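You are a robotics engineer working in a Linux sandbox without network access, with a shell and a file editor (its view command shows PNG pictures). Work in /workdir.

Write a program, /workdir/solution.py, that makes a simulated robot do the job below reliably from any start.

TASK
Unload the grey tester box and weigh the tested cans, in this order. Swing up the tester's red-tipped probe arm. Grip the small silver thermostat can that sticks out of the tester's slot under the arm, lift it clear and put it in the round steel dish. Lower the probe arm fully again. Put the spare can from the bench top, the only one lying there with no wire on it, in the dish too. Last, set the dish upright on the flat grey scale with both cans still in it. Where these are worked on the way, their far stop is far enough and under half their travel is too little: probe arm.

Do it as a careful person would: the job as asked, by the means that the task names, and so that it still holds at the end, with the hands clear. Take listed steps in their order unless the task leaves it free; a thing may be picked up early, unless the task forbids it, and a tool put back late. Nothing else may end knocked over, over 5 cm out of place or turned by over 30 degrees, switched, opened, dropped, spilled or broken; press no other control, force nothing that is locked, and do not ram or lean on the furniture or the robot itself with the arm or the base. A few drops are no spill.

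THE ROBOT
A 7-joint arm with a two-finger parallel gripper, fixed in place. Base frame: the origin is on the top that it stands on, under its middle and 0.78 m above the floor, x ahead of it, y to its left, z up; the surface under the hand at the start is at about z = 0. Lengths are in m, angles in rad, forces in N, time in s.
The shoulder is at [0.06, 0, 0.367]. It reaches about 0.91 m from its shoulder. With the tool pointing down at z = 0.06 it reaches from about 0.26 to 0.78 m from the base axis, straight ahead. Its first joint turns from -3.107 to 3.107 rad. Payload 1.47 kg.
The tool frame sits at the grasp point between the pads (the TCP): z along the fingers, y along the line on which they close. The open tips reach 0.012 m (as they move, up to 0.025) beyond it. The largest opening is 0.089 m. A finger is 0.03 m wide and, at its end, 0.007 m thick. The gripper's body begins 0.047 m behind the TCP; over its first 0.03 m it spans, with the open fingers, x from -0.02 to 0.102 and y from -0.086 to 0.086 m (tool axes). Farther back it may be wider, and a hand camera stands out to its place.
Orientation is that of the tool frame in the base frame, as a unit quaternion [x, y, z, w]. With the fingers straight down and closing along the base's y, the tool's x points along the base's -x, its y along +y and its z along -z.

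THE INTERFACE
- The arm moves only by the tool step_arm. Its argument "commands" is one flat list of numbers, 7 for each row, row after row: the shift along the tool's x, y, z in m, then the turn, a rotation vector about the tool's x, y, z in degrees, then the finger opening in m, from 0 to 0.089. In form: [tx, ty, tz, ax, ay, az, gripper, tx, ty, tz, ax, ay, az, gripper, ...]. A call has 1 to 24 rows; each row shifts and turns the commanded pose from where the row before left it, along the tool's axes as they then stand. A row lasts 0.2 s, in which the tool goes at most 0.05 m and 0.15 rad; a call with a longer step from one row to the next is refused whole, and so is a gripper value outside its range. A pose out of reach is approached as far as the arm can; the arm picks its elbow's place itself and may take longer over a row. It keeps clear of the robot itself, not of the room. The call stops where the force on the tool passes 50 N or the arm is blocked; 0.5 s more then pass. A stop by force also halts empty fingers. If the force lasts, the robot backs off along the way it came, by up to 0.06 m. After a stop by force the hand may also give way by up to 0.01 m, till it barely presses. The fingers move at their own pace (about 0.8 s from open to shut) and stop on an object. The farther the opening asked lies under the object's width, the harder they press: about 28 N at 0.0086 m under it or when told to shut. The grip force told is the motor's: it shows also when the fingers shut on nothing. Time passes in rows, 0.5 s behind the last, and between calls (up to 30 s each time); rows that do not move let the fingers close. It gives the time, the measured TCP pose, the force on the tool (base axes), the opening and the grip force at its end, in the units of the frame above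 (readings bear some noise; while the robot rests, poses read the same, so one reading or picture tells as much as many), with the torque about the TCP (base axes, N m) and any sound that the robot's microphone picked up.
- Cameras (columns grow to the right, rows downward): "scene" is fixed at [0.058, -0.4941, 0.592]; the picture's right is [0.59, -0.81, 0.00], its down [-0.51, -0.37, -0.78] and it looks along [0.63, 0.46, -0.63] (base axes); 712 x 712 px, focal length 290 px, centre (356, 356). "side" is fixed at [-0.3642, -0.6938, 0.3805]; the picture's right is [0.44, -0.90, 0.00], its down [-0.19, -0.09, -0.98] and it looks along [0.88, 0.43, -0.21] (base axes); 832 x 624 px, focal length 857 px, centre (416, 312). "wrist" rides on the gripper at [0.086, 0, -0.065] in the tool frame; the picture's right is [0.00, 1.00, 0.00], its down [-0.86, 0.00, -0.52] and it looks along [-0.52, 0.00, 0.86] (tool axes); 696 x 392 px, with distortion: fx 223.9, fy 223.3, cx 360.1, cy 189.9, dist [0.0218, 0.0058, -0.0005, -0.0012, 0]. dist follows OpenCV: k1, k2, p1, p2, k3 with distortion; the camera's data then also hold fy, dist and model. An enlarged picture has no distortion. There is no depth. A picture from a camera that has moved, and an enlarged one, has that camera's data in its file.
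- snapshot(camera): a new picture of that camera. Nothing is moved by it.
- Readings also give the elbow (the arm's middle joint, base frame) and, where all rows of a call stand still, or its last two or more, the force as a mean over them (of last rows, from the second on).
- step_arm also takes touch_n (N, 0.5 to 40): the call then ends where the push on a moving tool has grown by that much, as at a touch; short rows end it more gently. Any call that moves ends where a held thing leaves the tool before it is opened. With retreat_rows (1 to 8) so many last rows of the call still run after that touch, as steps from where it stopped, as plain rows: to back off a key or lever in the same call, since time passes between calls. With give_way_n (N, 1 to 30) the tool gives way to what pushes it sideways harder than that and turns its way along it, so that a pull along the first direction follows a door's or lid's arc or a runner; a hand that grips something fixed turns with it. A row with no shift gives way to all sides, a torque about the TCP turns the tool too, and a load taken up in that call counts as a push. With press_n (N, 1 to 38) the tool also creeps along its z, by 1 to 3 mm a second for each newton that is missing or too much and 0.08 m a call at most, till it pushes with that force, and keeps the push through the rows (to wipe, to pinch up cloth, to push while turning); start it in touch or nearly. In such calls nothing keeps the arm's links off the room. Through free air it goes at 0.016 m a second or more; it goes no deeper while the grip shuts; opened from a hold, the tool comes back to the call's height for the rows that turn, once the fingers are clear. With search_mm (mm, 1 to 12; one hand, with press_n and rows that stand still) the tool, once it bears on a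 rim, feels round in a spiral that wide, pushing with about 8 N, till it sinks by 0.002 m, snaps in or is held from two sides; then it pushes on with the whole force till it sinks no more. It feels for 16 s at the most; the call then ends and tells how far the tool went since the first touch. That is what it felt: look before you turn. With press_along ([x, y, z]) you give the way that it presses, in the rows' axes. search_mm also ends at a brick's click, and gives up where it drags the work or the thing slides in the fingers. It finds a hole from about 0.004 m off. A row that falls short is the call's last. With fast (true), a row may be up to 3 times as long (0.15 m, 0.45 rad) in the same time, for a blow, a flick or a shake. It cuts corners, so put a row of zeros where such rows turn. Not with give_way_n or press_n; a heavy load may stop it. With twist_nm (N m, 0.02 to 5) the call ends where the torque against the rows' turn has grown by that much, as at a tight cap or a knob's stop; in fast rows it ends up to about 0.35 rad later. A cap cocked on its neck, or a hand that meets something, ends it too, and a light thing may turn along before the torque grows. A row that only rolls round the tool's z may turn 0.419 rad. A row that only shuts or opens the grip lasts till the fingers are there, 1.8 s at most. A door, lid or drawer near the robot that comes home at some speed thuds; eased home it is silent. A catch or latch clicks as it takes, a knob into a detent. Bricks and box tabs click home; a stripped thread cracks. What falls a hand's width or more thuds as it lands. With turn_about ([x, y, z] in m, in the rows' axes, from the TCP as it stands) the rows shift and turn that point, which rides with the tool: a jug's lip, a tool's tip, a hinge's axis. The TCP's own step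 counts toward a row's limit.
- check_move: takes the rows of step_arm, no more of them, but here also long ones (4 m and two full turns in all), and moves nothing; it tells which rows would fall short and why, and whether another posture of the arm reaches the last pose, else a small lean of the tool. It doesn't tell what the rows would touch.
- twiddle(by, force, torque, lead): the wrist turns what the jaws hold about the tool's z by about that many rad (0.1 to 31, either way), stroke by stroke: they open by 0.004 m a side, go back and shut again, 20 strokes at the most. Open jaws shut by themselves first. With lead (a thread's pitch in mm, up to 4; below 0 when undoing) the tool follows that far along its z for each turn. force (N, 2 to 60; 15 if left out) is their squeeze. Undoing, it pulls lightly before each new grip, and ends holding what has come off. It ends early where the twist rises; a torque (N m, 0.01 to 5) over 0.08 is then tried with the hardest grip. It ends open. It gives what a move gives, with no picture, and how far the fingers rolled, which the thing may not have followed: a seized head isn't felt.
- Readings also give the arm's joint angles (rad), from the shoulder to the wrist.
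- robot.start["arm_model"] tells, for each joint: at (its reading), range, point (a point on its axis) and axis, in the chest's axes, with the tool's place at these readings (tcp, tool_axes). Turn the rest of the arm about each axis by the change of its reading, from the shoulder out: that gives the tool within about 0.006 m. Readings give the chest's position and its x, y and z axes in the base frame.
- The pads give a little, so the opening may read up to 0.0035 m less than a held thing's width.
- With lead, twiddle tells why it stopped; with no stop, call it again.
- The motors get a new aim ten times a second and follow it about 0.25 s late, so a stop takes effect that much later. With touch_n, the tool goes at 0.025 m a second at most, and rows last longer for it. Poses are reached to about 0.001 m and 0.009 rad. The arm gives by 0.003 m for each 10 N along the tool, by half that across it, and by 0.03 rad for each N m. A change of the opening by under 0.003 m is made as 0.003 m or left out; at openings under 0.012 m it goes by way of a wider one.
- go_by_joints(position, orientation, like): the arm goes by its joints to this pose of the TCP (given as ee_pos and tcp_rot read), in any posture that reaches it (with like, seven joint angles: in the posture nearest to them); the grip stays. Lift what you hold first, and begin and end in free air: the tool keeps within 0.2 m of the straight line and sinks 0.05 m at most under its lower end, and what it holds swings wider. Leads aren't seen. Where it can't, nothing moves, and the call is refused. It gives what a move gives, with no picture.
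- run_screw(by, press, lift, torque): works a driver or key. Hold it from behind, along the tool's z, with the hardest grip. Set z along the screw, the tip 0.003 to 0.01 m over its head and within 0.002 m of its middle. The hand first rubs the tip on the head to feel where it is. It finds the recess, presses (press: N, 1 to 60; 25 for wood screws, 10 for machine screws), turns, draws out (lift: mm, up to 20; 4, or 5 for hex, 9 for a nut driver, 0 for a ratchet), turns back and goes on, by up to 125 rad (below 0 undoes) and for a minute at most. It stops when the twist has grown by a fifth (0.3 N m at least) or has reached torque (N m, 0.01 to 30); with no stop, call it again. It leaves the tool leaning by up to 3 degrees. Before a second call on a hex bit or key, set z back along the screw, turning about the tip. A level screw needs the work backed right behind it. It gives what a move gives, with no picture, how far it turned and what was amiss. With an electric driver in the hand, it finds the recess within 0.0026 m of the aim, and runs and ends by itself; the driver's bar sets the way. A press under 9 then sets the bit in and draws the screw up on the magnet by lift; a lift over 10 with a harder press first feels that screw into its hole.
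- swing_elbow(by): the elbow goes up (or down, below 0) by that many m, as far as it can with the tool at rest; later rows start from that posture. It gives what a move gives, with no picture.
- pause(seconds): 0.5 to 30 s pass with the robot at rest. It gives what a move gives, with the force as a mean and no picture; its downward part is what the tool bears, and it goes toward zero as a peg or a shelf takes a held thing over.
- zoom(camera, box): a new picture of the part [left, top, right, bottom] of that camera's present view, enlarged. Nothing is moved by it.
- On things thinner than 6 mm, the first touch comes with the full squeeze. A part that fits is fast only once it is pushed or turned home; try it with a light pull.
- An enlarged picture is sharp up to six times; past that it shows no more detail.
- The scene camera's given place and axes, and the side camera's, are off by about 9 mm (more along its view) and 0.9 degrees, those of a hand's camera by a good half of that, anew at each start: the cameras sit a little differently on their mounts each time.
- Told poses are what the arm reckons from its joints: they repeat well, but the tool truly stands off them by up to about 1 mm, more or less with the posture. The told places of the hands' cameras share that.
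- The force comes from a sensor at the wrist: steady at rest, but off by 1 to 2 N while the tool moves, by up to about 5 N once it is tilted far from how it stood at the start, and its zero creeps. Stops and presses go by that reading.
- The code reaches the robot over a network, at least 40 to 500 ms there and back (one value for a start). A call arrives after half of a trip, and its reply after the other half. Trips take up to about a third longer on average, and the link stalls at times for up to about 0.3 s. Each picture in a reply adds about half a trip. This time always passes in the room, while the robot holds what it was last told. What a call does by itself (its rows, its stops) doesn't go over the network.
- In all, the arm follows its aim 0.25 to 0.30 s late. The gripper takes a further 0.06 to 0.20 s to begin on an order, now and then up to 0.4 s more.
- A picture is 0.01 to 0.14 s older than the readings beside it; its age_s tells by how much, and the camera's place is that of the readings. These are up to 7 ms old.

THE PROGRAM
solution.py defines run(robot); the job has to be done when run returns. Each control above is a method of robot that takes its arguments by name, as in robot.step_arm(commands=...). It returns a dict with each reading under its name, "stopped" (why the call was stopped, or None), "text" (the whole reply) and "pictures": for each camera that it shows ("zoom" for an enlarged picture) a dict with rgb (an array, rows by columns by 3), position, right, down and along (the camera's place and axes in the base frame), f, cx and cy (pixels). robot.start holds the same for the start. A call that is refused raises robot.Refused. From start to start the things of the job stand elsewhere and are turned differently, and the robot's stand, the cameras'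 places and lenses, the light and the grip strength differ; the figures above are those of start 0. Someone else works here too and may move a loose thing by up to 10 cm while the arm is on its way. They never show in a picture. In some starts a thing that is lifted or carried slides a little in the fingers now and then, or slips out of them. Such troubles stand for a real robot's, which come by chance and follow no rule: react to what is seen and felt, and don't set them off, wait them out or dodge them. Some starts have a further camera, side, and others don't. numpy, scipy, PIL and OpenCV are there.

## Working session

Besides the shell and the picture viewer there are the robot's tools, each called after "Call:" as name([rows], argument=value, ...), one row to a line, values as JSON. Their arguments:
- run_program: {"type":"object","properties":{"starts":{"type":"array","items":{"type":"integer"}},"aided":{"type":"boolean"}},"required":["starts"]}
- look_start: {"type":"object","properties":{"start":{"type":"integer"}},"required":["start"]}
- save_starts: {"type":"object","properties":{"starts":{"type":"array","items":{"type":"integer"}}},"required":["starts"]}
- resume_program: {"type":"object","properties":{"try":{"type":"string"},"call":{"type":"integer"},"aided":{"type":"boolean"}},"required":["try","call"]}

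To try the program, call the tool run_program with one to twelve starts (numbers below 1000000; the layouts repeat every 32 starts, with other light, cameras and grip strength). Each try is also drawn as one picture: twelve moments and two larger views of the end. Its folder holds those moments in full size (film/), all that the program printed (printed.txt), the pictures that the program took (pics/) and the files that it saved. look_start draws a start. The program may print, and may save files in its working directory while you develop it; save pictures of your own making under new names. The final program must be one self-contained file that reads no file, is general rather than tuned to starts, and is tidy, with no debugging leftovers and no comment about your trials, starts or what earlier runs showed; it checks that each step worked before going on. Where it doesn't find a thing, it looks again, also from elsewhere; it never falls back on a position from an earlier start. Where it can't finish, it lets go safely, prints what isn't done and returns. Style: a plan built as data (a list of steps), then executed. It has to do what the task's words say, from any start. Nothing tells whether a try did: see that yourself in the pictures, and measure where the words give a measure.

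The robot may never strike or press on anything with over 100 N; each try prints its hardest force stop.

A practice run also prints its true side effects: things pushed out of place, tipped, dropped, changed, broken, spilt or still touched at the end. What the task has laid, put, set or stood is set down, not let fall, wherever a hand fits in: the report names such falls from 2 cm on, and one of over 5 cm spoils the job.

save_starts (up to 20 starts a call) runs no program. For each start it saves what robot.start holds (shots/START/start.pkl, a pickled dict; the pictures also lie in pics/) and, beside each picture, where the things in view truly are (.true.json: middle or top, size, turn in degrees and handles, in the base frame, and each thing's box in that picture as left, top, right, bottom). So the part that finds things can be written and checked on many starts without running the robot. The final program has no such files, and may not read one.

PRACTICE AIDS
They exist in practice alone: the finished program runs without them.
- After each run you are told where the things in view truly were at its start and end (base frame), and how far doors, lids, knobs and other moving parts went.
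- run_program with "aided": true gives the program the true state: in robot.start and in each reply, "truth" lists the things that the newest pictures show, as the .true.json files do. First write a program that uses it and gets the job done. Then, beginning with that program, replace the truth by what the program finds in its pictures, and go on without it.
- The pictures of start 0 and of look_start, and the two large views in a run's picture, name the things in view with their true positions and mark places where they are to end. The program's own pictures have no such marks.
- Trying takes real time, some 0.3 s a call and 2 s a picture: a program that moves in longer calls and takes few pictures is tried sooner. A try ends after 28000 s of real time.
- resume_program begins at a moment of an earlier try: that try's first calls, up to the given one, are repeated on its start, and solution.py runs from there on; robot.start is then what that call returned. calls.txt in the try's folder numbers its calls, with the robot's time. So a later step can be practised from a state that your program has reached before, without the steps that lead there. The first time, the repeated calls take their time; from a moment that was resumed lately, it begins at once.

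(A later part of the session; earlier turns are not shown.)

```bash
cd /workdir && cat src/60_job.py
```

```text
# ---------------------------------------------------------------- the job

SLOT = np.array([-0.01, -0.044, 0.0505])  # tester frame; z is the tester's top
DISH_FLOOR, DISH_LEAN = 0.014, np.radians(24)
DISH_SKIN = np.array([radius * heading(yaw) + z * UP for yaw in np.arange(0, 2 * np.pi, 0.15)
                      for radius, z in ((0.075, 0.04), (0.058, 0.0))])

# Boxes in the tester frame: its body, slot, posts, key and switch; the cabinet, bins and lamp beside it.
TESTER_BLOCKS = [
    ((-0.04, -0.104, 0), (0.132, 0.015, 0.05)), ((0.008, -0.066, 0), (0.013, -0.021, 0.056)),
    ((-0.013, -0.066, 0), (0.013, -0.049, 0.056)), ((-0.013, -0.039, 0), (0.013, -0.021, 0.056)),
    ((-0.014, -0.007, 0), (0.014, 0.007, 0.088)), ((0.049, -0.088, 0), (0.115, -0.05, 0.066)),
    ((-0.15, 0.135, 0), (0.35, 0.35, 0.31)), ((-0.9, 0.07, 0), (-0.15, 0.35, 0.13)),
    ((-0.89, -0.08, 0), (-0.69, 0.33, 0.47))]
# Boxes of the level probe arm, about its hinge: bar, knob and pins.
PROBE_BLOCKS = [((-0.006, -0.088, -0.004), (0.006, 0.004, 0.005)), ((-0.009, -0.088, 0), (0.009, -0.069, 0.026)),
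                ((-0.002, -0.054, -0.02), (0.002, -0.034, 0))]
# The robot's own plate and pedestal.
STAND_BLOCKS = [((-0.25, -0.132, 0.065), (0.137, 0.217, 0.1)), ((-0.25, -0.1, 0), (0.1, 0.1, 0.1))]
UNSEEN = Block((-2, -2, -1), (2, 2, 0.47))  # the bench and all on it, until the tester is found
BENCH = (np.array([0.5, 0.0, 0.0]), 0.75)  # where to search: middle and half width


def block_round(thing):
    length, width, height = thing.shape.size
    return Block((-length / 2, -width / 2, 0), (length / 2, width / 2, height), thing.place, turn(UP, thing.yaw))


def can_grasps(can):
    """Ways to take a can across its width, best first: each with the can's axes and its own lean."""
    length, _, height = can.shape.size
    face = grid(np.linspace(-length / 2, length / 2, 16), [0], np.linspace(0, height, 10))
    grasps = []
    for flip, lean, tilt, shift, rise in grid((0, np.pi), np.radians([0, 15, -15, 30, -30, 45, -45]),
                                              np.radians([0, 10, -10, 20, -20]),
                                              np.arange(-0.016, 0.0161, 0.004), (0.002, 0.005, 0.008)):
        square = turn(heading(np.pi / 2), -lean) @ DOWN
        drop = 0.015 * abs(np.sin(lean)) + (can.shape.size[1] / 2 + 0.014) * abs(np.sin(tilt))
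        tip = np.array([shift, 0, rise + drop])
        on_pad = (face - tip) @ square
        cover = np.mean((np.abs(on_pad[:, 0]) < 0.015) & (on_pad[:, 2] < 0))
        if cover > 0.15:
            spin = turn(UP, can.yaw + flip)
            pose = tips_at(can.place + spin @ tip, spin @ turn(heading(0), tilt) @ square)
            upright = tips_at(can.place + spin @ tip, spin @ square)
            cost = -min(cover, 0.7) + 0.25 * abs(lean) + 0.8 * abs(tilt) + 3 * abs(shift) + 4 * rise
            grasps.append((cost + 0.08 * abs(to_polar(pose)[5]), pose, upright))
    return [grasp[1:] for grasp in sorted(grasps, key=lambda grasp: grasp[0])]


def rim_grasp(foot, yaw, flip):
    """The pose that pinches the dish's wall on the side yaw, fingers along the wall's slope."""
    out = heading(yaw)
    axes = axes_from(-UP * np.cos(DISH_LEAN) - out * np.sin(DISH_LEAN), flip * np.cross(UP, out))
    return tips_at(foot + 0.0725 * out + 0.041 * UP + 0.024 * axes[:, 2], axes)


def gazing(eye, target):
    """The pose that puts the camera at eye, with target in the part of its view above the fingers."""
    axes = axes_from(target - eye, level(eye)) @ axes_from(GAZE, heading(0)).T
    return Pose(eye - axes @ CAMERA, axes)


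class Job:
    """The steps of the job and what has been seen so far."""

    def __init__(self, robot):
        self.robot, self.hand = robot, Hand(robot)
        self.lens, self.mount = robot.start["pictures"]["wrist"], np.zeros(6)
        self.frame = np.array(self.lens["rgb"].shape[1::-1])
        self.tester = self.dish = self.scale = self.pan = self.doubted_pan = None
        self.probe = PROBE_DOWN
        self.on_bench, self.in_dish, self.cans_taken = [], [], 0

    # -- getting about

    def furniture(self):
        stand = [Block(*corners) for corners in STAND_BLOCKS]
        if self.tester is None:
            return stand + [UNSEEN]
        return stand + [Block(*corners, self.tester.origin, self.tester.axes) for corners in TESTER_BLOCKS]

    def obstacles(self, dish=True):
        things = self.furniture()
        if self.tester:
            swung = turn(self.tester.side, -self.probe) @ self.tester.axes
            things += [Block(*corners, self.tester.at(HINGE), swung) for corners in PROBE_BLOCKS]
        if self.scale:
            things.append(block_round(self.scale))
        if self.dish and dish:
            things += [DishWall(self.dish.place), *map(block_round, self.in_dish)]
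        return things

    def approach(self, choices, clear=lambda poses: True):
        """Go to the first pose of the first choice (a list of poses) that is clear and in reach."""
        hand, tries = self.hand, 0
        for index, poses in enumerate(choices):
            if tries < 40 and all(map(hand.model.at_ease, poses)) and clear(poses):
                tries += 1
                if hand.cross_to(poses[0], self.obstacles()) and hand.can_reach(poses):
                    hand.move(poses[0], 0.04)
                    return index
        raise OutOfReach("no clear pose is in reach")

    # -- looking

    def enlarge(self, first, last):
        """The part of the wrist camera's picture between these two pixels."""
        box = [int(value) for value in (*first, *last)]
        return View(self.robot.zoom(camera="wrist", box=box)["pictures"]["zoom"], self.mount)

    def view(self, target, width):
        """An enlarged wrist picture that spans this width at the target."""
        lens, frame = self.lens, self.frame
        place, axes = self.hand.pose()
        local = ((target - place) @ axes - CAMERA) @ CAMERA_AXES
        half = frame / frame[0] * np.clip(width / 2 * lens["f"] / local[2], 60, 205)
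        middle = np.clip((lens["cx"], lens["cy"]) + lens["f"] * local[:2] / local[2], half, frame - half)
        return self.enlarge(middle - half, middle + half)

    def look_from(self, eyes, target, width):
        """A view of the target from the first of these places that the camera can get to."""
        if self.hand.load is None:
            self.hand.opening = OPEN
        self.approach([[gazing(eye, target)] for eye in eyes])
        return self.view(target, width)

    def look(self, target, height, width, aside=0.0):
        """A view from this height, as nearly from above the target as the arm can."""
        over = level(target) + aside * unit(np.cross(UP, target))
        rings = ((0.42, 0.8, 0), (0.46, 0.74, 0), (0.5, 0.68, 0.06), (0.5, 0.6, 0.15), (0.5, 0.6, 0.3))
        return self.look_from([unit(over) * np.clip(span(over), nearest, farthest) + (height + rise) * UP
                               for nearest, farthest, rise in rings], target, width)

    def look_twice(self, target, height, width):
        return [self.look(target, height, width, aside) for aside in (-0.035, 0.035)]

    def scan(self, back, height):
        """Overlapping views along the bench, on the line this far back of the tester's hinge."""
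        base = self.tester.local(np.zeros(3))[0]
        sides = np.linspace(0.1, base + 0.26, max(2, int(np.ceil((-0.16 - base) / 0.17)) + 1))
        views = []
        for target in (self.tester.at((side, back, 0)) for side in sides):
            if abs(bearing(target)) < 1.4:
                with suppress(OutOfReach):
                    views.append(self.look(target, height, 1.0))
        return views

    def searches(self, near):
        """Ever wider sets of fresh views, starting about the place where a thing was."""
        if near is not None:
            with suppress(OutOfReach):
                yield self.look_twice(level(near), 0.4, 0.75)
        for back, height in ((-0.25, 0.42), (-0.1, 0.45), (-0.38, 0.38), (-0.2, 0.55)):
            yield self.scan(back, height)

    def foot_under(self, point):
        """Where a can that fell from this point would come to rest."""
        if self.dish and span(point - self.dish.place) < 0.065:
            return level(point, self.dish.place[2] + DISH_FLOOR)
        if Block(*TESTER_BLOCKS[0]).distance(level(self.tester.local(point), 0.02)[None]) < 0:
            return level(point, SLOT[2])
        if self.scale and block_round(self.scale).distance(level(point, 0.009)[None]) < 0:
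            return level(point, SCALE.height)
        return level(point)

    def weigh_up(self, thing):
        """Lower the score of a find whose edges may well be the furniture's."""
        def room(points):
            return min(block.distance(points) for block in self.furniture())

        length, width, height = thing.shape.size
        if thing.place[2] < 0.01:
            free = room(level(thing.place, 0.005)[None])
            doubts = int(free < min(length, width) / 2 + 0.008) + int(free < 0)
        else:
            corners = rectangle(length - 0.004, width - 0.004, height - 0.006) @ turn(UP, thing.yaw).T
            doubts = int(room(thing.place + corners) < 0)
        return thing._replace(score=thing.score - 0.25 * doubts)

    def guesses(self, views, shapes, levels=(BENCH,), count=2):
        """Likely places of a thing anywhere in these views, best first."""
        return distinct([self.weigh_up(refine([view], guess, 2 * shape.step)) for view in views for shape in shapes
                         for centre, half in levels for guess in sweep(view, shape, centre, half, count)])

    def bare_cans(self, views, dropped=False):
        """What look like cans in these views, first those with no wire."""
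        levels = [BENCH]
        if dropped:
            levels.append((self.tester.at((0.045, -0.045, SLOT[2])), 0.1))
            levels += [(self.scale.place + SCALE.height * UP, 0.14)] if self.scale else []
        cans = [can for can in self.guesses(views, CANS if dropped else CANS[:1], levels, 12)
                if can.score > 0.55 and abs(self.foot_under(can.place)[2] - can.place[2]) < 0.002]
        return sorted(cans, key=lambda can: wire_strength(views, can) > 0.12)

    def inspect_cans(self, foot, half):
        """The cans with no wire that a close look finds about this place, best first."""
        views = self.look_twice(foot + 0.01 * UP, foot[2] + 0.27, 0.2)
        cans = distinct([self.weigh_up(refine(views, guess, 0.002)) for view in views for shape in CANS
                         for guess in sweep(view, shape, foot, half, 4)])
        return [can for can in cans if can.score > 0.67 and (foot[2] > 0 or wire_strength(views, can) < 0.15)]

    def find_can(self, near, others, dropped):
        """A can with no wire that is none of these others; the search begins at near."""
        def is_new(can):
            apart = not self.dish or span(can.place - self.dish.place) > 0.06
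            return apart and all(span(can.place - other.place) > 0.012 for other in others)

        def places():
            if near is not None:
                yield self.foot_under(near), 0.04
            tried = []
            for number, views in enumerate(self.searches(near)):
                cans = filter(is_new, self.bare_cans(views, dropped or number > 1))
                for can in [can for can in cans if sum(span(can.place - old) < 0.008 for old in tried) < 2][:4]:
                    tried.append(can.place)
                    yield can.place, 0.015

        for foot, half in places():
            with suppress(OutOfReach):
                for can in filter(is_new, self.inspect_cans(foot, half)):
                    return can
        raise Trouble("no can without a wire was found")

    def inspect_dish(self, place):
        """See the dish and the cans in it closely; False if it is not near this place."""
        levels = [0.0, SCALE.height] if self.scale and span(place - self.scale.place) < 0.2 else [0.0]
        for _ in range(2):
            views = self.look_twice(level(place, 0.04), 0.3, 0.4)
            fits = [best_fit(views, DISH, level(place, z), 0.11) for z in levels]
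            dish = max(filter(None, fits), key=lambda fit: fit.score, default=None)
            if dish is None or dish.score < 0.35:
                return False
            if span(dish.place - place) < 0.025:
                break
            place = dish.place
        if dish.score < 0.6:
            return False
        self.dish = dish
        self.count_cans(views)
        return True

    def count_cans(self, views):
        """Note the cans in the dish; its floor is a mirror, on which they show only from some sides."""
        floor, guesses = self.dish.place + DISH_FLOOR * UP, []
        for aside in (None, -0.1, 0.1, -0.05, 0.05):
            fresh = views if aside is None else [self.look(floor, 0.27, 0.2, aside)]
            views = views if aside is None else views + fresh
            guesses += [guess for view in fresh for shape in CANS for guess in sweep(view, shape, floor, 0.055, 5)
                        if span(guess.place - floor) < 0.055]
            self.in_dish = []
            for can in distinct([refine_apart(views, guess) for guess in guesses]):
                gap = min((span(can.place - other.place) for other in self.in_dish), default=1.0)
                if can.score > np.interp(gap, (0.011, 0.024), (0.75, 0.52)):  # near a can it may be its image
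                    self.in_dish.append(can)
            if len(self.in_dish) + (self.hand.load is not None) >= self.cans_taken:
                return

    def inspect_scale(self, place):
        views = self.look_twice(level(place, SCALE.height), 0.38, 0.65)
        scale = best_fit(views, SCALE, level(place), 0.11)
        if scale is None or scale.score < 0.55:
            return False
        pan, button = scale_pan(views, scale)
        if button < 0.15:
            return False
        self.scale, self.pan = scale, pan
        return True

    def find_large(self, name, shape, known, inspect):
        """Inspect the place where a thing was, then those that wider searches suggest, until it is seen."""
        def guesses():
            if known:
                yield known
            for views in self.searches(known and known.place):
                yield from self.guesses(views, [shape])[:3]

        for guess in guesses():
            with suppress(OutOfReach):
                if inspect(guess.place):
                    return
        raise Trouble(f"the {name} was not found")

    def find_dish(self):
        self.find_large("dish", DISH, self.dish, self.inspect_dish)

    def find_scale(self):
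        self.find_large("scale", SCALE, self.scale, self.inspect_scale)

    def see_probe(self):
        """Measure the probe arm's angle from where its red knob shows."""
        eyes = [self.tester.at((side, back, z)) for z in (0.33, 0.41)
                for side, back in ((-0.16, -0.06), (0.14, -0.08), (-0.1, -0.17), (0.08, -0.17))]
< truncated lines 294-302 >
... the dish: how far off it stands, or None if it has been moved."""
        seen = best_fit([self.view(self.dish.place + DISH.height * UP, 0.3)], DISH, self.dish.place, 0.11)
        if seen and seen.score > 0.28 and span(seen.place - self.dish.place) < 0.007:
            return seen.place - self.dish.place
        return None

    def scale_is_below(self):
        """A last look past the carried dish; it is overruled once the scale has been seen there afresh."""
        if self.doubted_pan is not None and span(self.doubted_pan - self.pan) < 0.01:
            return True
        if refine([self.enlarge((0, 0), self.frame)], self.scale).score > 0.38:
            return True
        self.doubted_pan = self.pan
        return False

    # -- the steps

    def find_tester(self):
        """Look over the bench from high up, then calibrate the camera on the tester."""
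        hand = self.hand
        place, axes = hand.aim
        hand.send([Pose(level(place * max(1, 0.4 / span(place)), 0.53), axes)], 0.04)
        hand.aim = hand.pose()
        for radius, yaw in ((0.55, 0.0), (0.5, bearing(place)), (0.45, 0.3), (0.45, -0.3)):
            upright = from_polar([radius, yaw, 0.53, 0.0, -0.22, 0.0])
            if hand.swing(upright, hand.model.angles(upright), np.inf):
                break
        for radius, yaw in ((0.68, 0.1), (0.7, -0.55), (0.8, 0.4), (0.6, 0.9), (0.6, -1.1), (0.4, 0.0)):
            rough = spot_tester(self.look(radius * heading(yaw), 0.62, 1.2))
            if rough and self.calibrate_on(rough):
                return
        raise Trouble("the tester was not found")

    def calibrate_on(self, rough):
        self.tester, views = rough, []
        for roll, distance in ((0.0, 0.27), (-1.2, 0.15), (0.0, 0.15), (1.2, 0.15)):
            target = self.tester.at((0.028, -0.05, 0.07))
            choices = []
            for lean in (0.45, 0.6, 0.25):
                axes = from_polar([1, bearing(target), 0, 0, -lean, roll]).axes
                choices.append([Pose(target - axes @ (0.03, 0, distance), axes)])
            self.approach(choices)
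            views.append(self.view(target, 0.28))
            self.tester = spot_tester(views[0]) or rough
        mount, tester, misfit = calibrate(views, self.tester)
        self.mount, self.tester = (mount, tester) if misfit < 0.001 else (np.zeros(6), None)
        return self.tester is not None

    def survey_bench(self):
        """Note where the dish, the scale and the spare can are."""
        views = self.scan(-0.25, 0.42)
        self.scale = next(iter(self.guesses(views, [SCALE])), None)
        self.dish = next(iter(self.guesses(views, [DISH])), None)
        self.on_bench = self.bare_cans(views)

    def swing_probe(self, goal):
        """Take the probe arm by its red knob and lead it round its hinge to a stop."""
        hand, tester = self.hand, self.tester
        self.see_probe()
        if abs(self.probe - goal) < np.radians(2.5):
            return
        angles = np.linspace(self.probe, goal - np.radians(4) * (goal == PROBE_DOWN), 19)
        leans = sorted(grid((-1, 1), np.radians([0, 6, -6, 12, -12, 18, -18]), np.radians([0, 12, 24, 32])),
                       key=lambda choice: 2 * abs(choice[1]) + choice[2] + 0.3 * choice[0])
        choices = []
        for flip, lean, pitch in leans:
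            axes = turn(tester.side, pitch) @ turn(tester.back, -lean) @ axes_from(-UP, flip * tester.back)
            arc = [tips_at(tester.on_probe(MARKS[RED][0], angle) + 0.012 * axes[:, 2], axes) for angle in angles]
            choices.append([backed(arc[0], 0.06), *arc, backed(arc[-1], 0.06)])
        hand.opening = 0.04
        skin, fixed = hand.skin(), self.furniture()
        chosen = self.approach([[*poses[:-1:6], *poses[-2:]] for poses in choices],
                               lambda poses: clearance(poses, skin, fixed) > 0.004)
        _, start, *arc, _ = choices[chosen]
        if hand.feel(start, 5, 0.005) > 0.004:
            hand.move(backed(start, 0.06))
            raise Trouble("something is in the way of the knob")
        hand.take(0.008)
        if 0.013 < hand.width() < 0.027:
            hand.send(arc, 0.008)
        hand.grip(0.036)
        hand.move(backed(hand.aim, 0.06))
        self.probe = goal
        self.see_probe()
        if abs(self.probe - goal) > np.radians(2.5 if goal == PROBE_DOWN else 6):
            raise Trouble(f"the probe arm stands at {np.degrees(self.probe):.0f} degrees")

    def pick_can(self, can, count):
        """Grip the job's can number count and lift it; gives the upright grasp, relative to the can's foot."""
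        hand = self.hand
        length, width, height = can.shape.size
        hand.opening = width + 0.014
        skin, obstacles = hand.skin(), self.obstacles()
        grasps = can_grasps(can)
        for margin in (0.0025, 0.0005):
            try:
                chosen = self.approach(
                    [[backed(pose, 0.07), pose, shifted(pose, 0.035 * UP)] for pose, _ in grasps],
                    lambda poses: clearance([*poses, backed(poses[1], 0.012), backed(poses[1], 0.035)],
                                            skin, obstacles) > margin - 0.001)
                break
            except OutOfReach:
                if margin < 0.001:
                    raise
        seen = refine([self.view(can.place + 0.01 * UP, 0.13)], can)
        if seen.score < 0.5:
            raise Trouble("the can is no longer where it was seen")
        grasp, upright = (shifted(pose, seen.place - can.place) for pose in grasps[chosen])
        hand.move(backed(grasp, 0.028))
        idle = hand.strain()
        short = hand.feel(grasp, 4)
        if short < 0.005:
            hand.take(0)
        if short >= 0.005 or not width - 0.0045 < hand.width() < width + 0.003:
            hand.grip(width + 0.014)
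            hand.move(backed(grasp, 0.07))
            raise Trouble("the fingers missed the can")
        upright = backed(upright, short)
        body = box_skin((-length / 2, -width / 2, 0), (length / 2, width / 2, height), 0.005)
        hand.load = (seen.place + body @ turn(UP, seen.yaw).T - upright.place) @ upright.axes
        self.cans_taken = count
        hand.draw_up(0.035, idle)
        hand.move(backed(hand.aim, 0.03))
        return shifted(upright, -seen.place)

    def lay_in_dish(self, hold):
        """Set the held can down on the dish's floor, clear of the wall and of any other can."""
        hand = self.hand
        release = hand.width() + 0.011
        for attempt in range(4):
            floor = self.dish.place + DISH_FLOOR * UP
            skin, obstacles = hand.skin(release), self.obstacles()
            spots = []
            for angle, offset, yaw in grid(np.arange(-np.pi, np.pi, np.pi / 6), (0.018, 0.028),
                                           np.arange(0, 2 * np.pi, np.pi / 4)):
                spot = floor + offset * heading(yaw)
                pose = turned(shifted(hold, spot), spot, angle)
                room = clearance([pose, shifted(pose, 0.015 * UP)], skin, obstacles)
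                cost = -min(room, 0.012) * 100 + 0.1 * abs(angle) + 0.15 * abs(to_polar(pose)[5]) + 10 * offset
                spots += [(cost, pose)] if room > 0.002 else []
            poses = [pose for _, pose in sorted(spots, key=lambda spot: spot[0])]
            pose = poses[self.approach([[shifted(pose, 0.047 * UP), pose] for pose in poses])]
            shift = self.dish_shift()
            if shift is not None:
                pose = shifted(pose, shift)
                hand.move(shifted(pose, 0.04 * UP))
                above = hand.feel(shifted(pose, -0.008 * UP), 3) - 0.008
                if -0.007 < above < 0.013 + 0.003 * attempt:
                    hand.let_go(release)
                    hand.move(shifted(hand.aim, 0.07 * UP))
                    return
                hand.move(shifted(pose, 0.07 * UP))
            self.find_dish()
        raise Trouble("the can found no place on the dish's floor")

    def put_can(self, count, origin, others=()):
        """Fetch a can from origin, or from where it left the hand, so that the dish holds count cans."""
        self.find_dish()
        dropped = self.cans_taken >= count
        if not dropped or len(self.in_dish) < count:
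            can = self.find_can(self.hand.left_at if dropped else origin, others, dropped)
            self.lay_in_dish(self.pick_can(can, count))
            self.find_dish()
        if len(self.in_dish) < count:
            raise Trouble("the can is not seen in the dish")

    def unload_tester(self):
        self.put_can(1, self.tester.at(SLOT), self.on_bench)

    def add_spare(self):
        self.put_can(2, self.on_bench[0].place if self.on_bench else None)

    def dish_is_on_pan(self):
        return span(self.dish.place - self.pan) < 0.02 and self.dish.place[2] > 0.01

    def weigh_dish(self):
        """Set the dish on the middle of the scale's pan, after fetching back any can that fell out of it."""
        self.find_dish()
        if len(self.in_dish) < 2:
            self.add_spare()
        self.find_scale()
        if not self.dish_is_on_pan():
            self.carry_dish(*self.grip_dish())
            self.find_scale()
            self.find_dish()
        if not self.dish_is_on_pan():
            raise Trouble("the dish is not on the middle of the scale")
        if len(self.in_dish) < 2:
            raise Trouble("both cans are not seen in the dish")

    def dish_routes(self, skin, obstacles):
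        """Level ways to the pan, least turning first: the poses from before the grasp to after the release."""
        foot, at_ease = self.dish.place, self.hand.model.at_ease
        plans = []
        for yaw, flip, spin in grid(np.arange(0, 2 * np.pi, np.pi / 12), (-1, 1), np.radians(np.arange(-120, 121, 15))):
            grasp = rim_grasp(foot, yaw, flip)
            end = turned(shifted(grasp, self.pan - foot), self.pan, spin)
            if at_ease(grasp) and at_ease(end):
                rolls = to_polar(grasp)[5], to_polar(end)[5]
                if abs(rolls[0] - rolls[1]) < 2.4:
                    plans.append((abs(spin) + 0.3 * max(map(abs, rolls)), grasp, spin))
        routes = []
        for _, grasp, spin in sorted(plans, key=lambda plan: plan[0])[:150]:
            body = np.concatenate([skin, (foot + DISH_SKIN - grasp.place) @ grasp.axes])
            for height in (0.05, 0.085, 0.13):
                feet = np.linspace(level(foot, height), level(self.pan, height), 10)
                way = [turned(shifted(grasp, at - foot), at, angle)
                       for at, angle in zip(feet, np.linspace(0, spin, 10))]
                if clearance(way, body, obstacles) > 0.008:
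                    end = shifted(way[-1], (self.pan[2] - height) * UP)
                    routes.append([backed(grasp, 0.07), grasp, *way, end, backed(end, 0.07)])
                    break
        return routes

    def grip_dish(self):
        """Pinch the dish's wall; gives the way to over the pan and the pose on it."""
        hand = self.hand
        hand.opening = 0.03
        skin, others = hand.skin(), self.obstacles(dish=False)
        cans = list(map(block_round, self.in_dish))
        routes = self.dish_routes(skin, others)
        chosen = self.approach(routes, lambda poses: clearance(poses[:2], skin, others + cans) > 0.006
                               and clearance(poses[-2:], skin, others) > 0.008)
        _, grasp, *way, end, _ = routes[chosen]
        body = (self.dish.place + DISH_SKIN - grasp.place) @ grasp.axes
        shift = self.dish_shift()
        if shift is None:
            raise Trouble("the dish is no longer where it was seen")
        grasp = shifted(grasp, shift)
        hand.move(backed(grasp, 0.034))
        short = hand.feel(grasp, 4)
        if short < 0.01:
            hand.take(0)
        if short >= 0.01 or not 0.002 < hand.width() < 0.012:
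            hand.grip(0.03)
            hand.move(backed(grasp, 0.07))
            raise Trouble("the fingers missed the dish's rim")
        hand.load = body
        return [backed(pose, short) for pose in way], backed(end, short)

    def carry_dish(self, way, end):
        """Carry the dish for as long as it hangs free, and lower it until something bears it."""
        hand = self.hand
        standing = hand.upward_force()
        hand.send(way[:1], 0.008)
        hanging = hand.upward_force()
        for pose in way[1:]:
            if hand.upward_force() > min(hanging + 1.5, standing - 1):
                raise Trouble("the dish does not hang free")
            hand.send([pose], 0.015, 0.07)
        if not self.scale_is_below():
            hand.send(way[::-1], 0.015, 0.07)
            raise Trouble("the scale is no longer where it was seen")
        for depth in np.arange(0.004, 0.03, 0.004):
            if hand.feel(shifted(end, -depth * UP), 8) > 0 or hand.upward_force() > hanging + 2:
                break
        hand.let_go(0.026)
        self.dish, self.in_dish = self.dish._replace(place=self.pan), []
        hand.move(backed(hand.aim, 0.07), step=0.015)

    def stand_clear(self):
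        """Set down whatever is held, open the fingers and rise."""
        hand = self.hand
        if hand.load is not None:
            lowest = (hand.aim.place + hand.load @ hand.aim.axes.T)[:, 2].min()
            hand.feel(shifted(hand.aim, -(lowest + 0.005) * UP), 5, 0.005)
            hand.let_go(hand.width() + 0.012)
        elif hand.opening < 0.02:
            hand.grip(0.03)
        if hand.aim.place[2] < 0.2:
            hand.send([backed(hand.aim, 0.08)], 0.02)


Step = namedtuple("Step", "what action arguments tries")

PLAN = [
    Step("find the tester", Job.find_tester, (), 2),
    Step("look over the bench", Job.survey_bench, (), 2),
    Step("swing up the probe arm", Job.swing_probe, (PROBE_UP,), 4),
    Step("put the tester's can in the dish", Job.unload_tester, (), 6),
    Step("lower the probe arm", Job.swing_probe, (PROBE_DOWN,), 4),
    Step("put the spare can in the dish", Job.add_spare, (), 6),
    Step("set the dish on the scale", Job.weigh_dish, (), 6),
    Step("move the hand clear", Job.stand_clear, (), 1),
]


def attempt(job, step):
    """Try a step until its own checks pass; False if they never do."""
    for _ in range(step.tries):
        try:
            step.action(job, *step.arguments)
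            return True
        except (Trouble, job.robot.Refused) as trouble:
            print(f"{step.what}: {trouble}")
        try:
            job.stand_clear()
        except (Trouble, job.robot.Refused) as trouble:
            print(f"letting go: {trouble}")
    return False


def run(robot):
    job = Job(robot)
    for index, step in enumerate(PLAN):
        if not attempt(job, step):
            print("Not done: " + "; ".join(left.what for left in PLAN[index:]))
            return
        print(f"Done: {step.what}")
```

```bash
cd /workdir; sed -n 288,304p src/60_job.py; cat mock.py; cat mk.sh; cat devtail.py
```

```text
        self.find_large("scale", SCALE, self.scale, self.inspect_scale)

    def see_probe(self):
        """Measure the probe arm's angle from where its red knob shows."""
        eyes = [self.tester.at((side, back, z)) for z in (0.33, 0.41)
                for side, back in ((-0.16, -0.06), (0.14, -0.08), (-0.1, -0.17), (0.08, -0.17))]
        for first in range(4):
            angle = probe_angle(self.look_from(eyes[first:], self.tester.at((0, -0.03, 0.11)), 0.32), self.tester)
            if angle is not None:
                self.probe = angle
                return
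        raise Trouble("the probe arm's red tip was not seen")

    def dish_shift(self):
        """A last look from just over the dish: how far off it stands, or None if it has been moved."""
        seen = best_fit([self.view(self.dish.place + DISH.height * UP, 0.3)], DISH, self.dish.place, 0.11)
        if seen and seen.score > 0.28 and span(seen.place - self.dish.place) < 0.007:
"""kinematics-only test of the planning: mock.py layouts|random n seed"""
import glob,pickle,json,sys,time
exec(''.join(open(f).read() for f in sorted(glob.glob('src/*.py'))))
def layout(s):
    T={}
    for f in glob.glob(f'shots/{s}/pics/*.true.json')+glob.glob(f'shots/{s}/*.true.json'):
        d=json.load(open(f))
        for t in (d if isinstance(d,list) else d.get('things',d.get('truth'))): T[(t['name'],tuple(t.get('centre',t.get('top',[]))))]=t
    g=lambda n:[t for t in T.values() if t['name']==n]
    pa=g('probe arm')[0]; te=Tester(*pa['pivot'][:2],bearing(-np.array(pa['axis'])))
    cans=sorted(g('thermostat can'),key=lambda t:-t['centre'][2]); pan=g('counting scale pan')[0]
    c=[Found(CANS[0],level(t['centre'],z),np.radians(t['yaw']),1) for t,z in zip(cans,(0.0505,0))]
    return te,c,level(g('steel parts dish')[0]['centre']),np.array(pan['top']),np.radians(pan['yaw'])
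class Mock:
    class Refused(Exception): pass
    def __init__(s,st):
        s.start=dict(st); s.m=ArmModel(st); s.p=from_polar([.55,0,.53,0,-.22,0]); s.q=s.m.angles(s.p); s.o=.089; s.w=0; s.job=None; s.start.update(s.rep()); s.top=0; s.job=None
    def rep(s): return {'ee_pos':s.p.place,'tcp_rot':Rotation.from_matrix(s.p.axes).as_quat(),'opening':max(s.o,s.w),'stopped':None,'joint angles':s.q,'force':[0,0,-3.0*(s.job is not None and s.job.hand.load is not None and s.p.place[2]>0.07) if hasattr(s,'job') else 0],'wrist_torque':[0,0,0]}
    def walk(s,c):
        p,A=s.p
        for r in np.reshape(c,(-1,7)):
            p=p+A@r[:3]; A=A@Rotation.from_rotvec(np.radians(r[3:6])).as_matrix(); yield Pose(p,A),r[6]
    def check_move(s,commands):
        q=s.q
        for p,_ in s.walk(commands):
            q=s.m.angles(p,q)
            if q is None: return {'would fall short':1}
        return {}
    def step_arm(s,commands,**k):
        s.p,s.o=list(s.walk(commands))[-1]; q=s.m.angles(s.p,s.q)
        if q is None: raise Trouble('MOCK unreachable')
        s.q=q; s.note()
        if k.get('touch_n')==3: s.p=shifted(s.p,(0.008*UP)*(s.rep()['ee_pos'] is not None)); r=s.rep(); r['stopped']='touch'; return r
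        return s.rep()
    def note(s):
        if s.job and s.job.hand.load is not None: s.top=max(s.top,(s.p.place+s.job.hand.load@s.p.axes.T)[:,2].min())
    def go_by_joints(s,position,orientation,like):
        s.p=Pose(np.array(position),Rotation.from_quat(orientation).as_matrix()); s.q=np.array(like); s.note(); return s.rep()
refine=lambda v,g,*a:g._replace(score=1)
Job.view=lambda *a:None; Job.dish_shift=lambda j:np.zeros(3)
def see(j): j.look_from([j.tester.at((a,b,z)) for z in (.33,.41) for a,b in ((-0.16,-0.06),(0.14,-0.08),(-.1,-.17),(.08,-.17))],j.tester.at((0,-.03,.11)),.3)
Job.see_probe=see
def trial(name,st,te,cans,dish,pan,syaw,steps):
    r=Mock(st); j=Job(r); r.job=j; j.tester=te; j.pan=pan; j.dish=Found(DISH,dish,0,1); j.scale=Found(SCALE,level(pan)-0.018*heading(syaw+np.pi/2),syaw,1); out=[]
    def can(c):
        j.look_twice(dish,.3,.4); j.look(dish,.27,.2,.1); j.look_twice(c.place,c.place[2]+.27,.2); r.w=c.shape.size[1]; hold=j.pick_can(c,1); g=np.degrees(np.linalg.norm(to_polar(hold)[3:5]))
        L=j.hand.load; old=j.hand.let_go
        def lg(o):
            P=r.p.place+L@r.p.axes.T; u=np.linalg.svd(P[:,:2]-P[:,:2].mean(0))[2][0]; j.in_dish.append(c._replace(place=level(P.mean(0),.014),yaw=bearing(u))); old(o)
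        j.hand.let_go=lg; j.lay_in_dish(hold); j.hand.let_go=old; return f'{g:.0f}'
    def probe(a): r.w=.018; j.swing_probe(a)
    def carry(): j.look_twice(pan,.38,.65); j.look_twice(dish,.3,.4); r.w=.006; j.carry_dish(*j.grip_dish()); j.look_twice(pan,.3,.4)
    for n,f in (('up',lambda:probe(PROBE_UP)),('can1',lambda:can(cans[0])),('down',lambda:probe(PROBE_DOWN)),('can2',lambda:can(cans[1])),('dish',carry)):
        if n not in steps: j.probe=PROBE_UP if n=='up' else PROBE_DOWN if n=='down' else j.probe; continue
        t=time.process_time(); r.top=0
        try: x=f(); out.append(f"{n}{'('+x+')' if x else ''}{' z%.0f'%(r.top*1000) if r.top else ''} {time.process_time()-t:.0f}s")
        except Trouble as e:
            import traceback
            out.append(f"{n} FAIL[{[f.name for f in traceback.extract_tb(e.__traceback__)][2:4]}{'' if 'clear' in str(e) else e}]"); j.hand.load=None; r.p=from_polar([.55,0,.53,0,-.22,0]); r.q=r.m.angles(r.p); j.hand.reading=r.rep(); j.hand.aim=r.p
    print(name,f'te{span(te.origin):.2f} d{np.round(dish[:2],2).tolist()} c{np.round(cans[1].place[:2],2).tolist()}{np.degrees(cans[1].yaw)%180:.0f} p{span(pan):.2f} |',' | '.join(out),flush=True)
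if __name__=='__main__':
    if sys.argv[1]=='layouts':
        for s in map(int,sys.argv[2:]): trial(s,pickle.load(open(f'shots/{s}/start.pkl','rb')),*layout(s),('up','can1','down','can2','dish'))
    else:
        for i in range(int(sys.argv[2]),int(sys.argv[3])):
            g=np.random.default_rng(i); s=i%20; te,c,dish,pan,sy=layout(s); st=pickle.load(open(f'shots/{s}/start.pkl','rb')); j=Job(Mock(st)); j.tester=te
            j.scale=Found(SCALE,level(pan)-0.018*heading(sy+np.pi/2),sy,1)
            def room(p,z): return min(b.distance(level(p,z)[None]) for b in j.obstacles(False))
            while True:
                d=dish+g.uniform(.04,.1)*heading(g.uniform(0,7)); p=c[1].place+g.uniform(.04,.1)*heading(g.uniform(0,7))
                if room(d,.01)>.085 and room(d,.08)>.1 and room(p,.01)>.035 and room(p,.08)>.04 and span(d-p)>.11 and span(d)>.27 and span(p)>.22: break
            c[1]=Found(CANS[g.integers(2)],p,g.uniform(0,3.14),1); trial(f'{i}/{s}',st,te,c,d,pan,sy,('can1','can2','dish'))
#!/bin/sh
# mk.sh [dev]: build solution.py
cd /workdir; if [ "$1" = dev ]; then cat src/*.py devopts.py devtail.py > solution.py; else cat src/*.py > solution.py; fi; python3 -m py_compile solution.py


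# ---- development wrapper (never in the final file)
import pickle, time, sys
_run=run; LOG=[]; OUT=[]; TRUTH={}
def say(*a): OUT.append(' '.join(str(x) for x in a))
_print=print
def print(*a): say('##',*a); (_print(*a) if not str(a[0]).startswith('Done') else None)
def mm(v): return np.round(np.asarray(v)*1000,1).tolist()
def who(n=2):
    f=sys._getframe(n); names=[]
    while f and len(names)<5:
        if f.f_code.co_name not in ('wrapped','call','enlarge','<listcomp>','<genexpr>','send','attempt','run','<module>','_run_code','_run_module_as_main'): names.append(f.f_code.co_name)
        f=f.f_back
    return names
class Spy:
    def __init__(s,r): s.r=r; s.start=r.start; s.Refused=r.Refused; s.n=0; s.q=s.p=None; s.truth=r.start.get('truth',[])
    def __getattr__(s,name):
        def call(**kw):
            w=who()
            try: rep=getattr(s.r,name)(**kw)
            except s.Refused as e: say(s.n,'REFUSED',name,w[-1],str(e)[:40],'from',s.q,s.p,'like',np.round(kw.get('like',0),2).tolist(),np.round(kw.get('position',0),3).tolist()); raise
            s.n+=1
            if 'joint angles' in rep: s.q=np.round(rep['joint angles'],2).tolist(); s.p=np.round(rep['ee_pos'],3).tolist()
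            if name=='zoom':
                z=dict(rep['pictures']['zoom']); z['png']=cv2.imencode('.png',z.pop('rgb'))[1]; z['tag']='calib' if 'calibrate_on' in w else ' '.join(w); z['n']=s.n; z['truth']=rep.get('truth',[]); LOG.append(z); s.truth=z['truth']
            elif name=='check_move':
                if 'would fall short' in rep: say(s.n,'check',rep['text'][:150])
            else:
                extra=[x[:150] for x in rep['text'].split('\n') if ':' not in x[:22] and not x.startswith(('joints allow','stopped in'))]
                if name=='go_by_joints' and np.abs(np.array(kw['like'])-rep['joint angles']).max()>0.15: say(s.n,'POSTURE',np.round(kw['like'],2).tolist(),rep['joint angles'])
                if rep['elbow'][2]<0.45: say(s.n,'ELBOW',rep['elbow'])
                if not {'approach','cross_to'}&set(w) or extra or rep['stopped']:
                    say(s.n,f"t{rep['time']}",'/'.join(w[:3]),mm(rep['ee_pos']),'F',rep['force'],'T',rep['wrist_torque'],'g',rep['opening'],(rep['stopped'] or '')[:70],extra or '')
            return rep
        return call
def near(job,name,p):
    ts=[t for t in job.robot.truth if t['name']==name]
    if not ts: return ''
    t=min(ts,key=lambda t:span(np.array(t['centre'])-p)); return f"true {t['centre']} {t.get('yaw')} tilt {t.get('tilt')} err {span(np.array(t['centre'])-p)*1000:.1f}"
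def fs(f): return f"{mm(f.place)} {np.degrees(f.yaw):.0f} h{f.shape.height} s{f.score:.2f}" if f else None
def spy(name,show):
    old=getattr(Job,name)
    def wrapped(job,*a,**k):
        r=old(job,*a,**k); say('  >',job.robot.n,name,show(job,r)); return r
    setattr(Job,name,wrapped)
spy('calibrate_on',lambda j,r:(r,mm(j.mount),j.tester and (mm(j.tester.origin),round(np.degrees(j.tester.yaw),2))))
_sb=PLAN[1].action
def survey(j): _sb(j); say('  > survey',fs(j.scale),fs(j.dish))
PLAN[1]=PLAN[1]._replace(action=survey)
spy('see_probe',lambda j,r:(round(np.degrees(j.probe),1),[t['now'] for t in j.robot.truth if t['name']=='probe arm']))
spy('inspect_cans',lambda j,r:([fs(c) for c in r],near(j,'thermostat can',r[0].place) if r else None))
spy('count_cans',lambda j,r:[fs(c) for c in j.in_dish])
spy('bare_cans',lambda j,r:[fs(c) for c in r[:5]])
spy('inspect_dish',lambda j,r:(r,fs(j.dish),j.dish and near(j,'steel parts dish',j.dish.place)))
spy('inspect_scale',lambda j,r:(r,fs(j.scale),j.scale and near(j,'counting scale',j.scale.place)))
_approach=Job.approach
def approach(job,choices,*a):
    i=_approach(job,choices,*a); w=who()
    if w[0] not in ('look','look_from','calibrate_on','see_probe'): say('  > approach',w[0],i,'lean/roll',np.degrees(to_polar(choices[i][0])[3:]).round().tolist(),'q',np.round(job.hand.reading['joint angles'],1).tolist())
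    return i
Job.approach=approach
spy('dish_shift',lambda j,r:None if r is None else mm(r))
_refine=refine
def refine(views,guess,*a):
    r=_refine(views,guess,*a); w=who()
    if w and w[0] in ('pick_can','scale_is_below'): say('  > last look',w[0],mm(r.place-guess.place),round(r.score,2))
    return r
def drop(hand,wide=0.012):
    say('DEV DROP at',mm(hand.pose().place))
    r=hand.robot; r.step_arm(commands=[0]*6+[hand.width()+wide]); rep=r.step_arm(commands=([0]*6+[0.0])*2); hand.note(rep,hand.aim)
def install(opt):
    """opt: (kind, nth, share)"""
    kind,nth,share=opt; state={'n':0}
    def due(): state['n']+=1; return state['n']==nth
    if kind=='lift':
        old=Hand.draw_up
        def f(h,*a):
            old(h,*a)
            if due(): h.move(backed(h.aim,0.03*share+0.001)); drop(h)
        Hand.draw_up=f
    if kind=='carry':
        old=Hand.swing
        def f(h,goal,angles,*a):
            if h.load is not None and due():
                q=np.array(h.reading['joint angles']); q=q+(angles-q)*share; old(h,h.model.tool_pose(q),q); drop(h)
            return old(h,goal,angles,*a)
        Hand.swing=f
    if kind in('dish','dishfall'):
        old=Hand.send
        def f(h,poses,*a,**k):
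            r=old(h,poses,*a,**k)
            if a==(0.015,0.07) and due(): drop(h,0.012 if kind=='dish' else 0.06)
            return r
        Hand.send=f
    if kind=='fool_scale':
        old=Job.grip_dish
        def f(j):
            if due(): d=share*unit(level(j.dish.place-j.pan)); j.pan=j.pan+d; j.scale=j.scale._replace(place=j.scale.place+d); say('DEV FOOL')
            return old(j)
        Job.grip_dish=f
    if kind in('fool_dish','fool_can'):
        name='pick_can' if kind=='fool_can' else share; old=getattr(Job,name)
        def f(j,*a):
            if due():
                d=0.07*unit(level(j.dish.place)); say('DEV FOOL')
                if kind=='fool_dish': j.dish=j.dish._replace(place=j.dish.place-d); j.in_dish=[c._replace(place=c.place-d) for c in j.in_dish]
                else: a=(a[0]._replace(place=a[0].place+d),*a[1:]); j.on_bench=[a[0]]
            return old(j,*a)
        setattr(Job,name,f)
def run(robot):
    import itertools
    key=[t['centre'] for t in robot.start.get('truth',[]) if t['name']=='steel parts dish']
    for where,opts in OPTS:
        if key and span(np.subtract(key[0][:2],where))<0.004:
            for o in opts: install(o)
    t0=time.process_time()
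    try: _run(Spy(robot))
    finally:
        say('cpu',time.process_time()-t0)
        open('log.txt','w').write('\n'.join(OUT).replace(', ',',')+'\n')
        pickle.dump({'views':LOG,'truth':robot.start.get('truth',[])},open('data.pkl','wb'))
```

View /workdir/runs/032_start24/film.png

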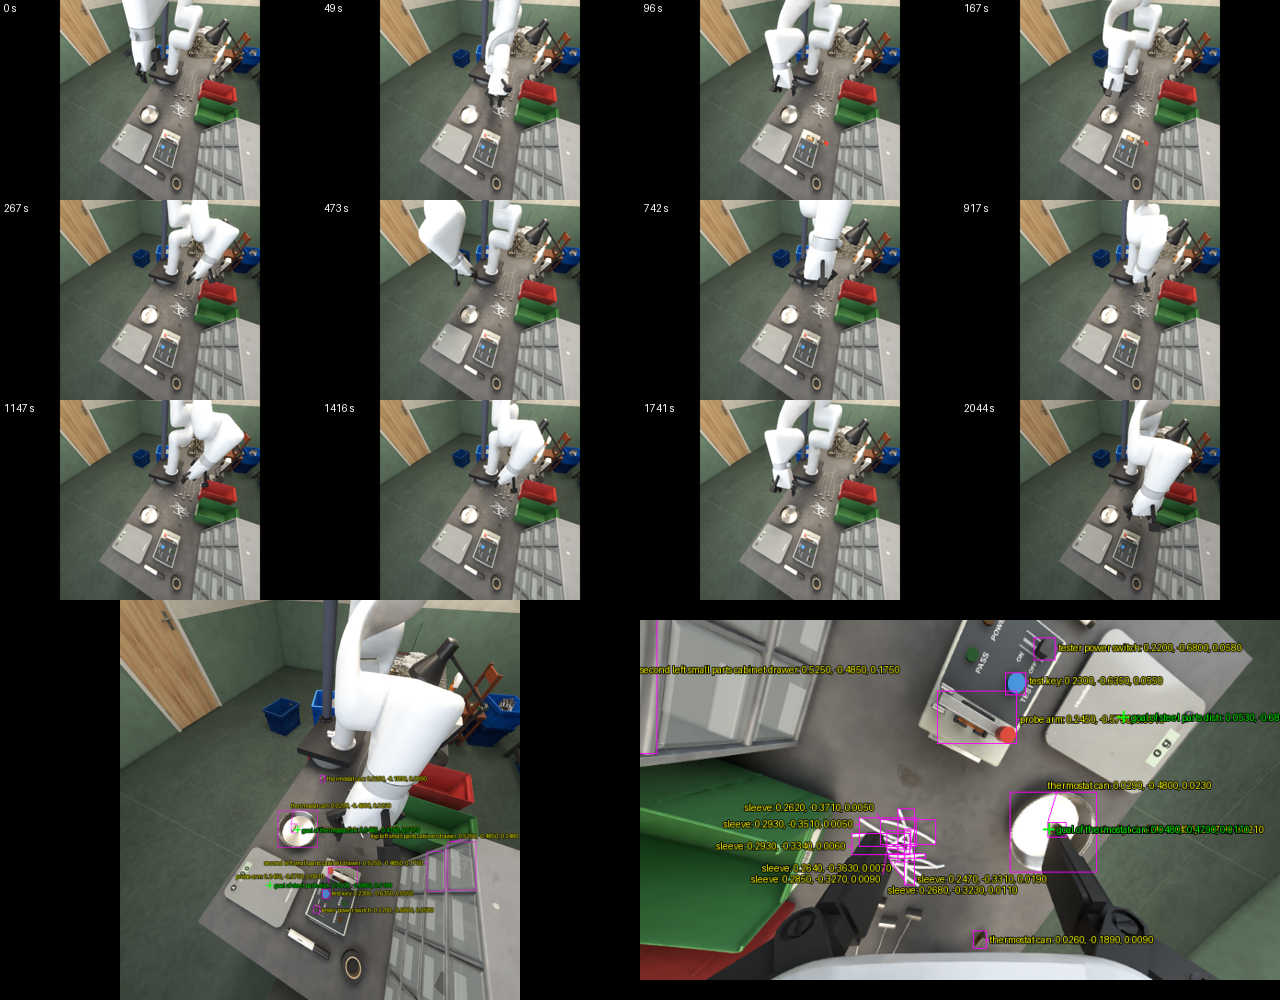

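Call:
save_starts(starts=[20,21,22,23,24,25,26,27,28,29,30,31])

```text
shots/20: start.pkl, pics/000_scene.true.json, pics/000_wrist.true.json, pics/000_side.true.json
shots/21: start.pkl, pics/000_scene.true.json, pics/000_wrist.true.json, pics/000_side.true.json
shots/22: start.pkl, pics/000_scene.true.json, pics/000_wrist.true.json, pics/000_side.true.json
shots/23: start.pkl, pics/000_scene.true.json, pics/000_wrist.true.json, pics/000_side.true.json
shots/24: start.pkl, pics/000_scene.true.json, pics/000_wrist.true.json, pics/000_side.true.json
shots/25: start.pkl, pics/000_scene.true.json, pics/000_wrist.true.json, pics/000_side.true.json
shots/26: start.pkl, pics/000_scene.true.json, pics/000_wrist.true.json, pics/000_side.true.json
shots/27: start.pkl, pics/000_scene.true.json, pics/000_wrist.true.json, pics/000_side.true.json
shots/28: start.pkl, pics/000_scene.true.json, pics/000_wrist.true.json, pics/000_side.true.json
shots/29: start.pkl, pics/000_scene.true.json, pics/000_wrist.true.json, pics/000_side.true.json
shots/30: start.pkl, pics/000_scene.true.json, pics/000_wrist.true.json, pics/000_side.true.json
shots/31: start.pkl, pics/000_scene.true.json, pics/000_wrist.true.json, pics/000_side.true.json
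```

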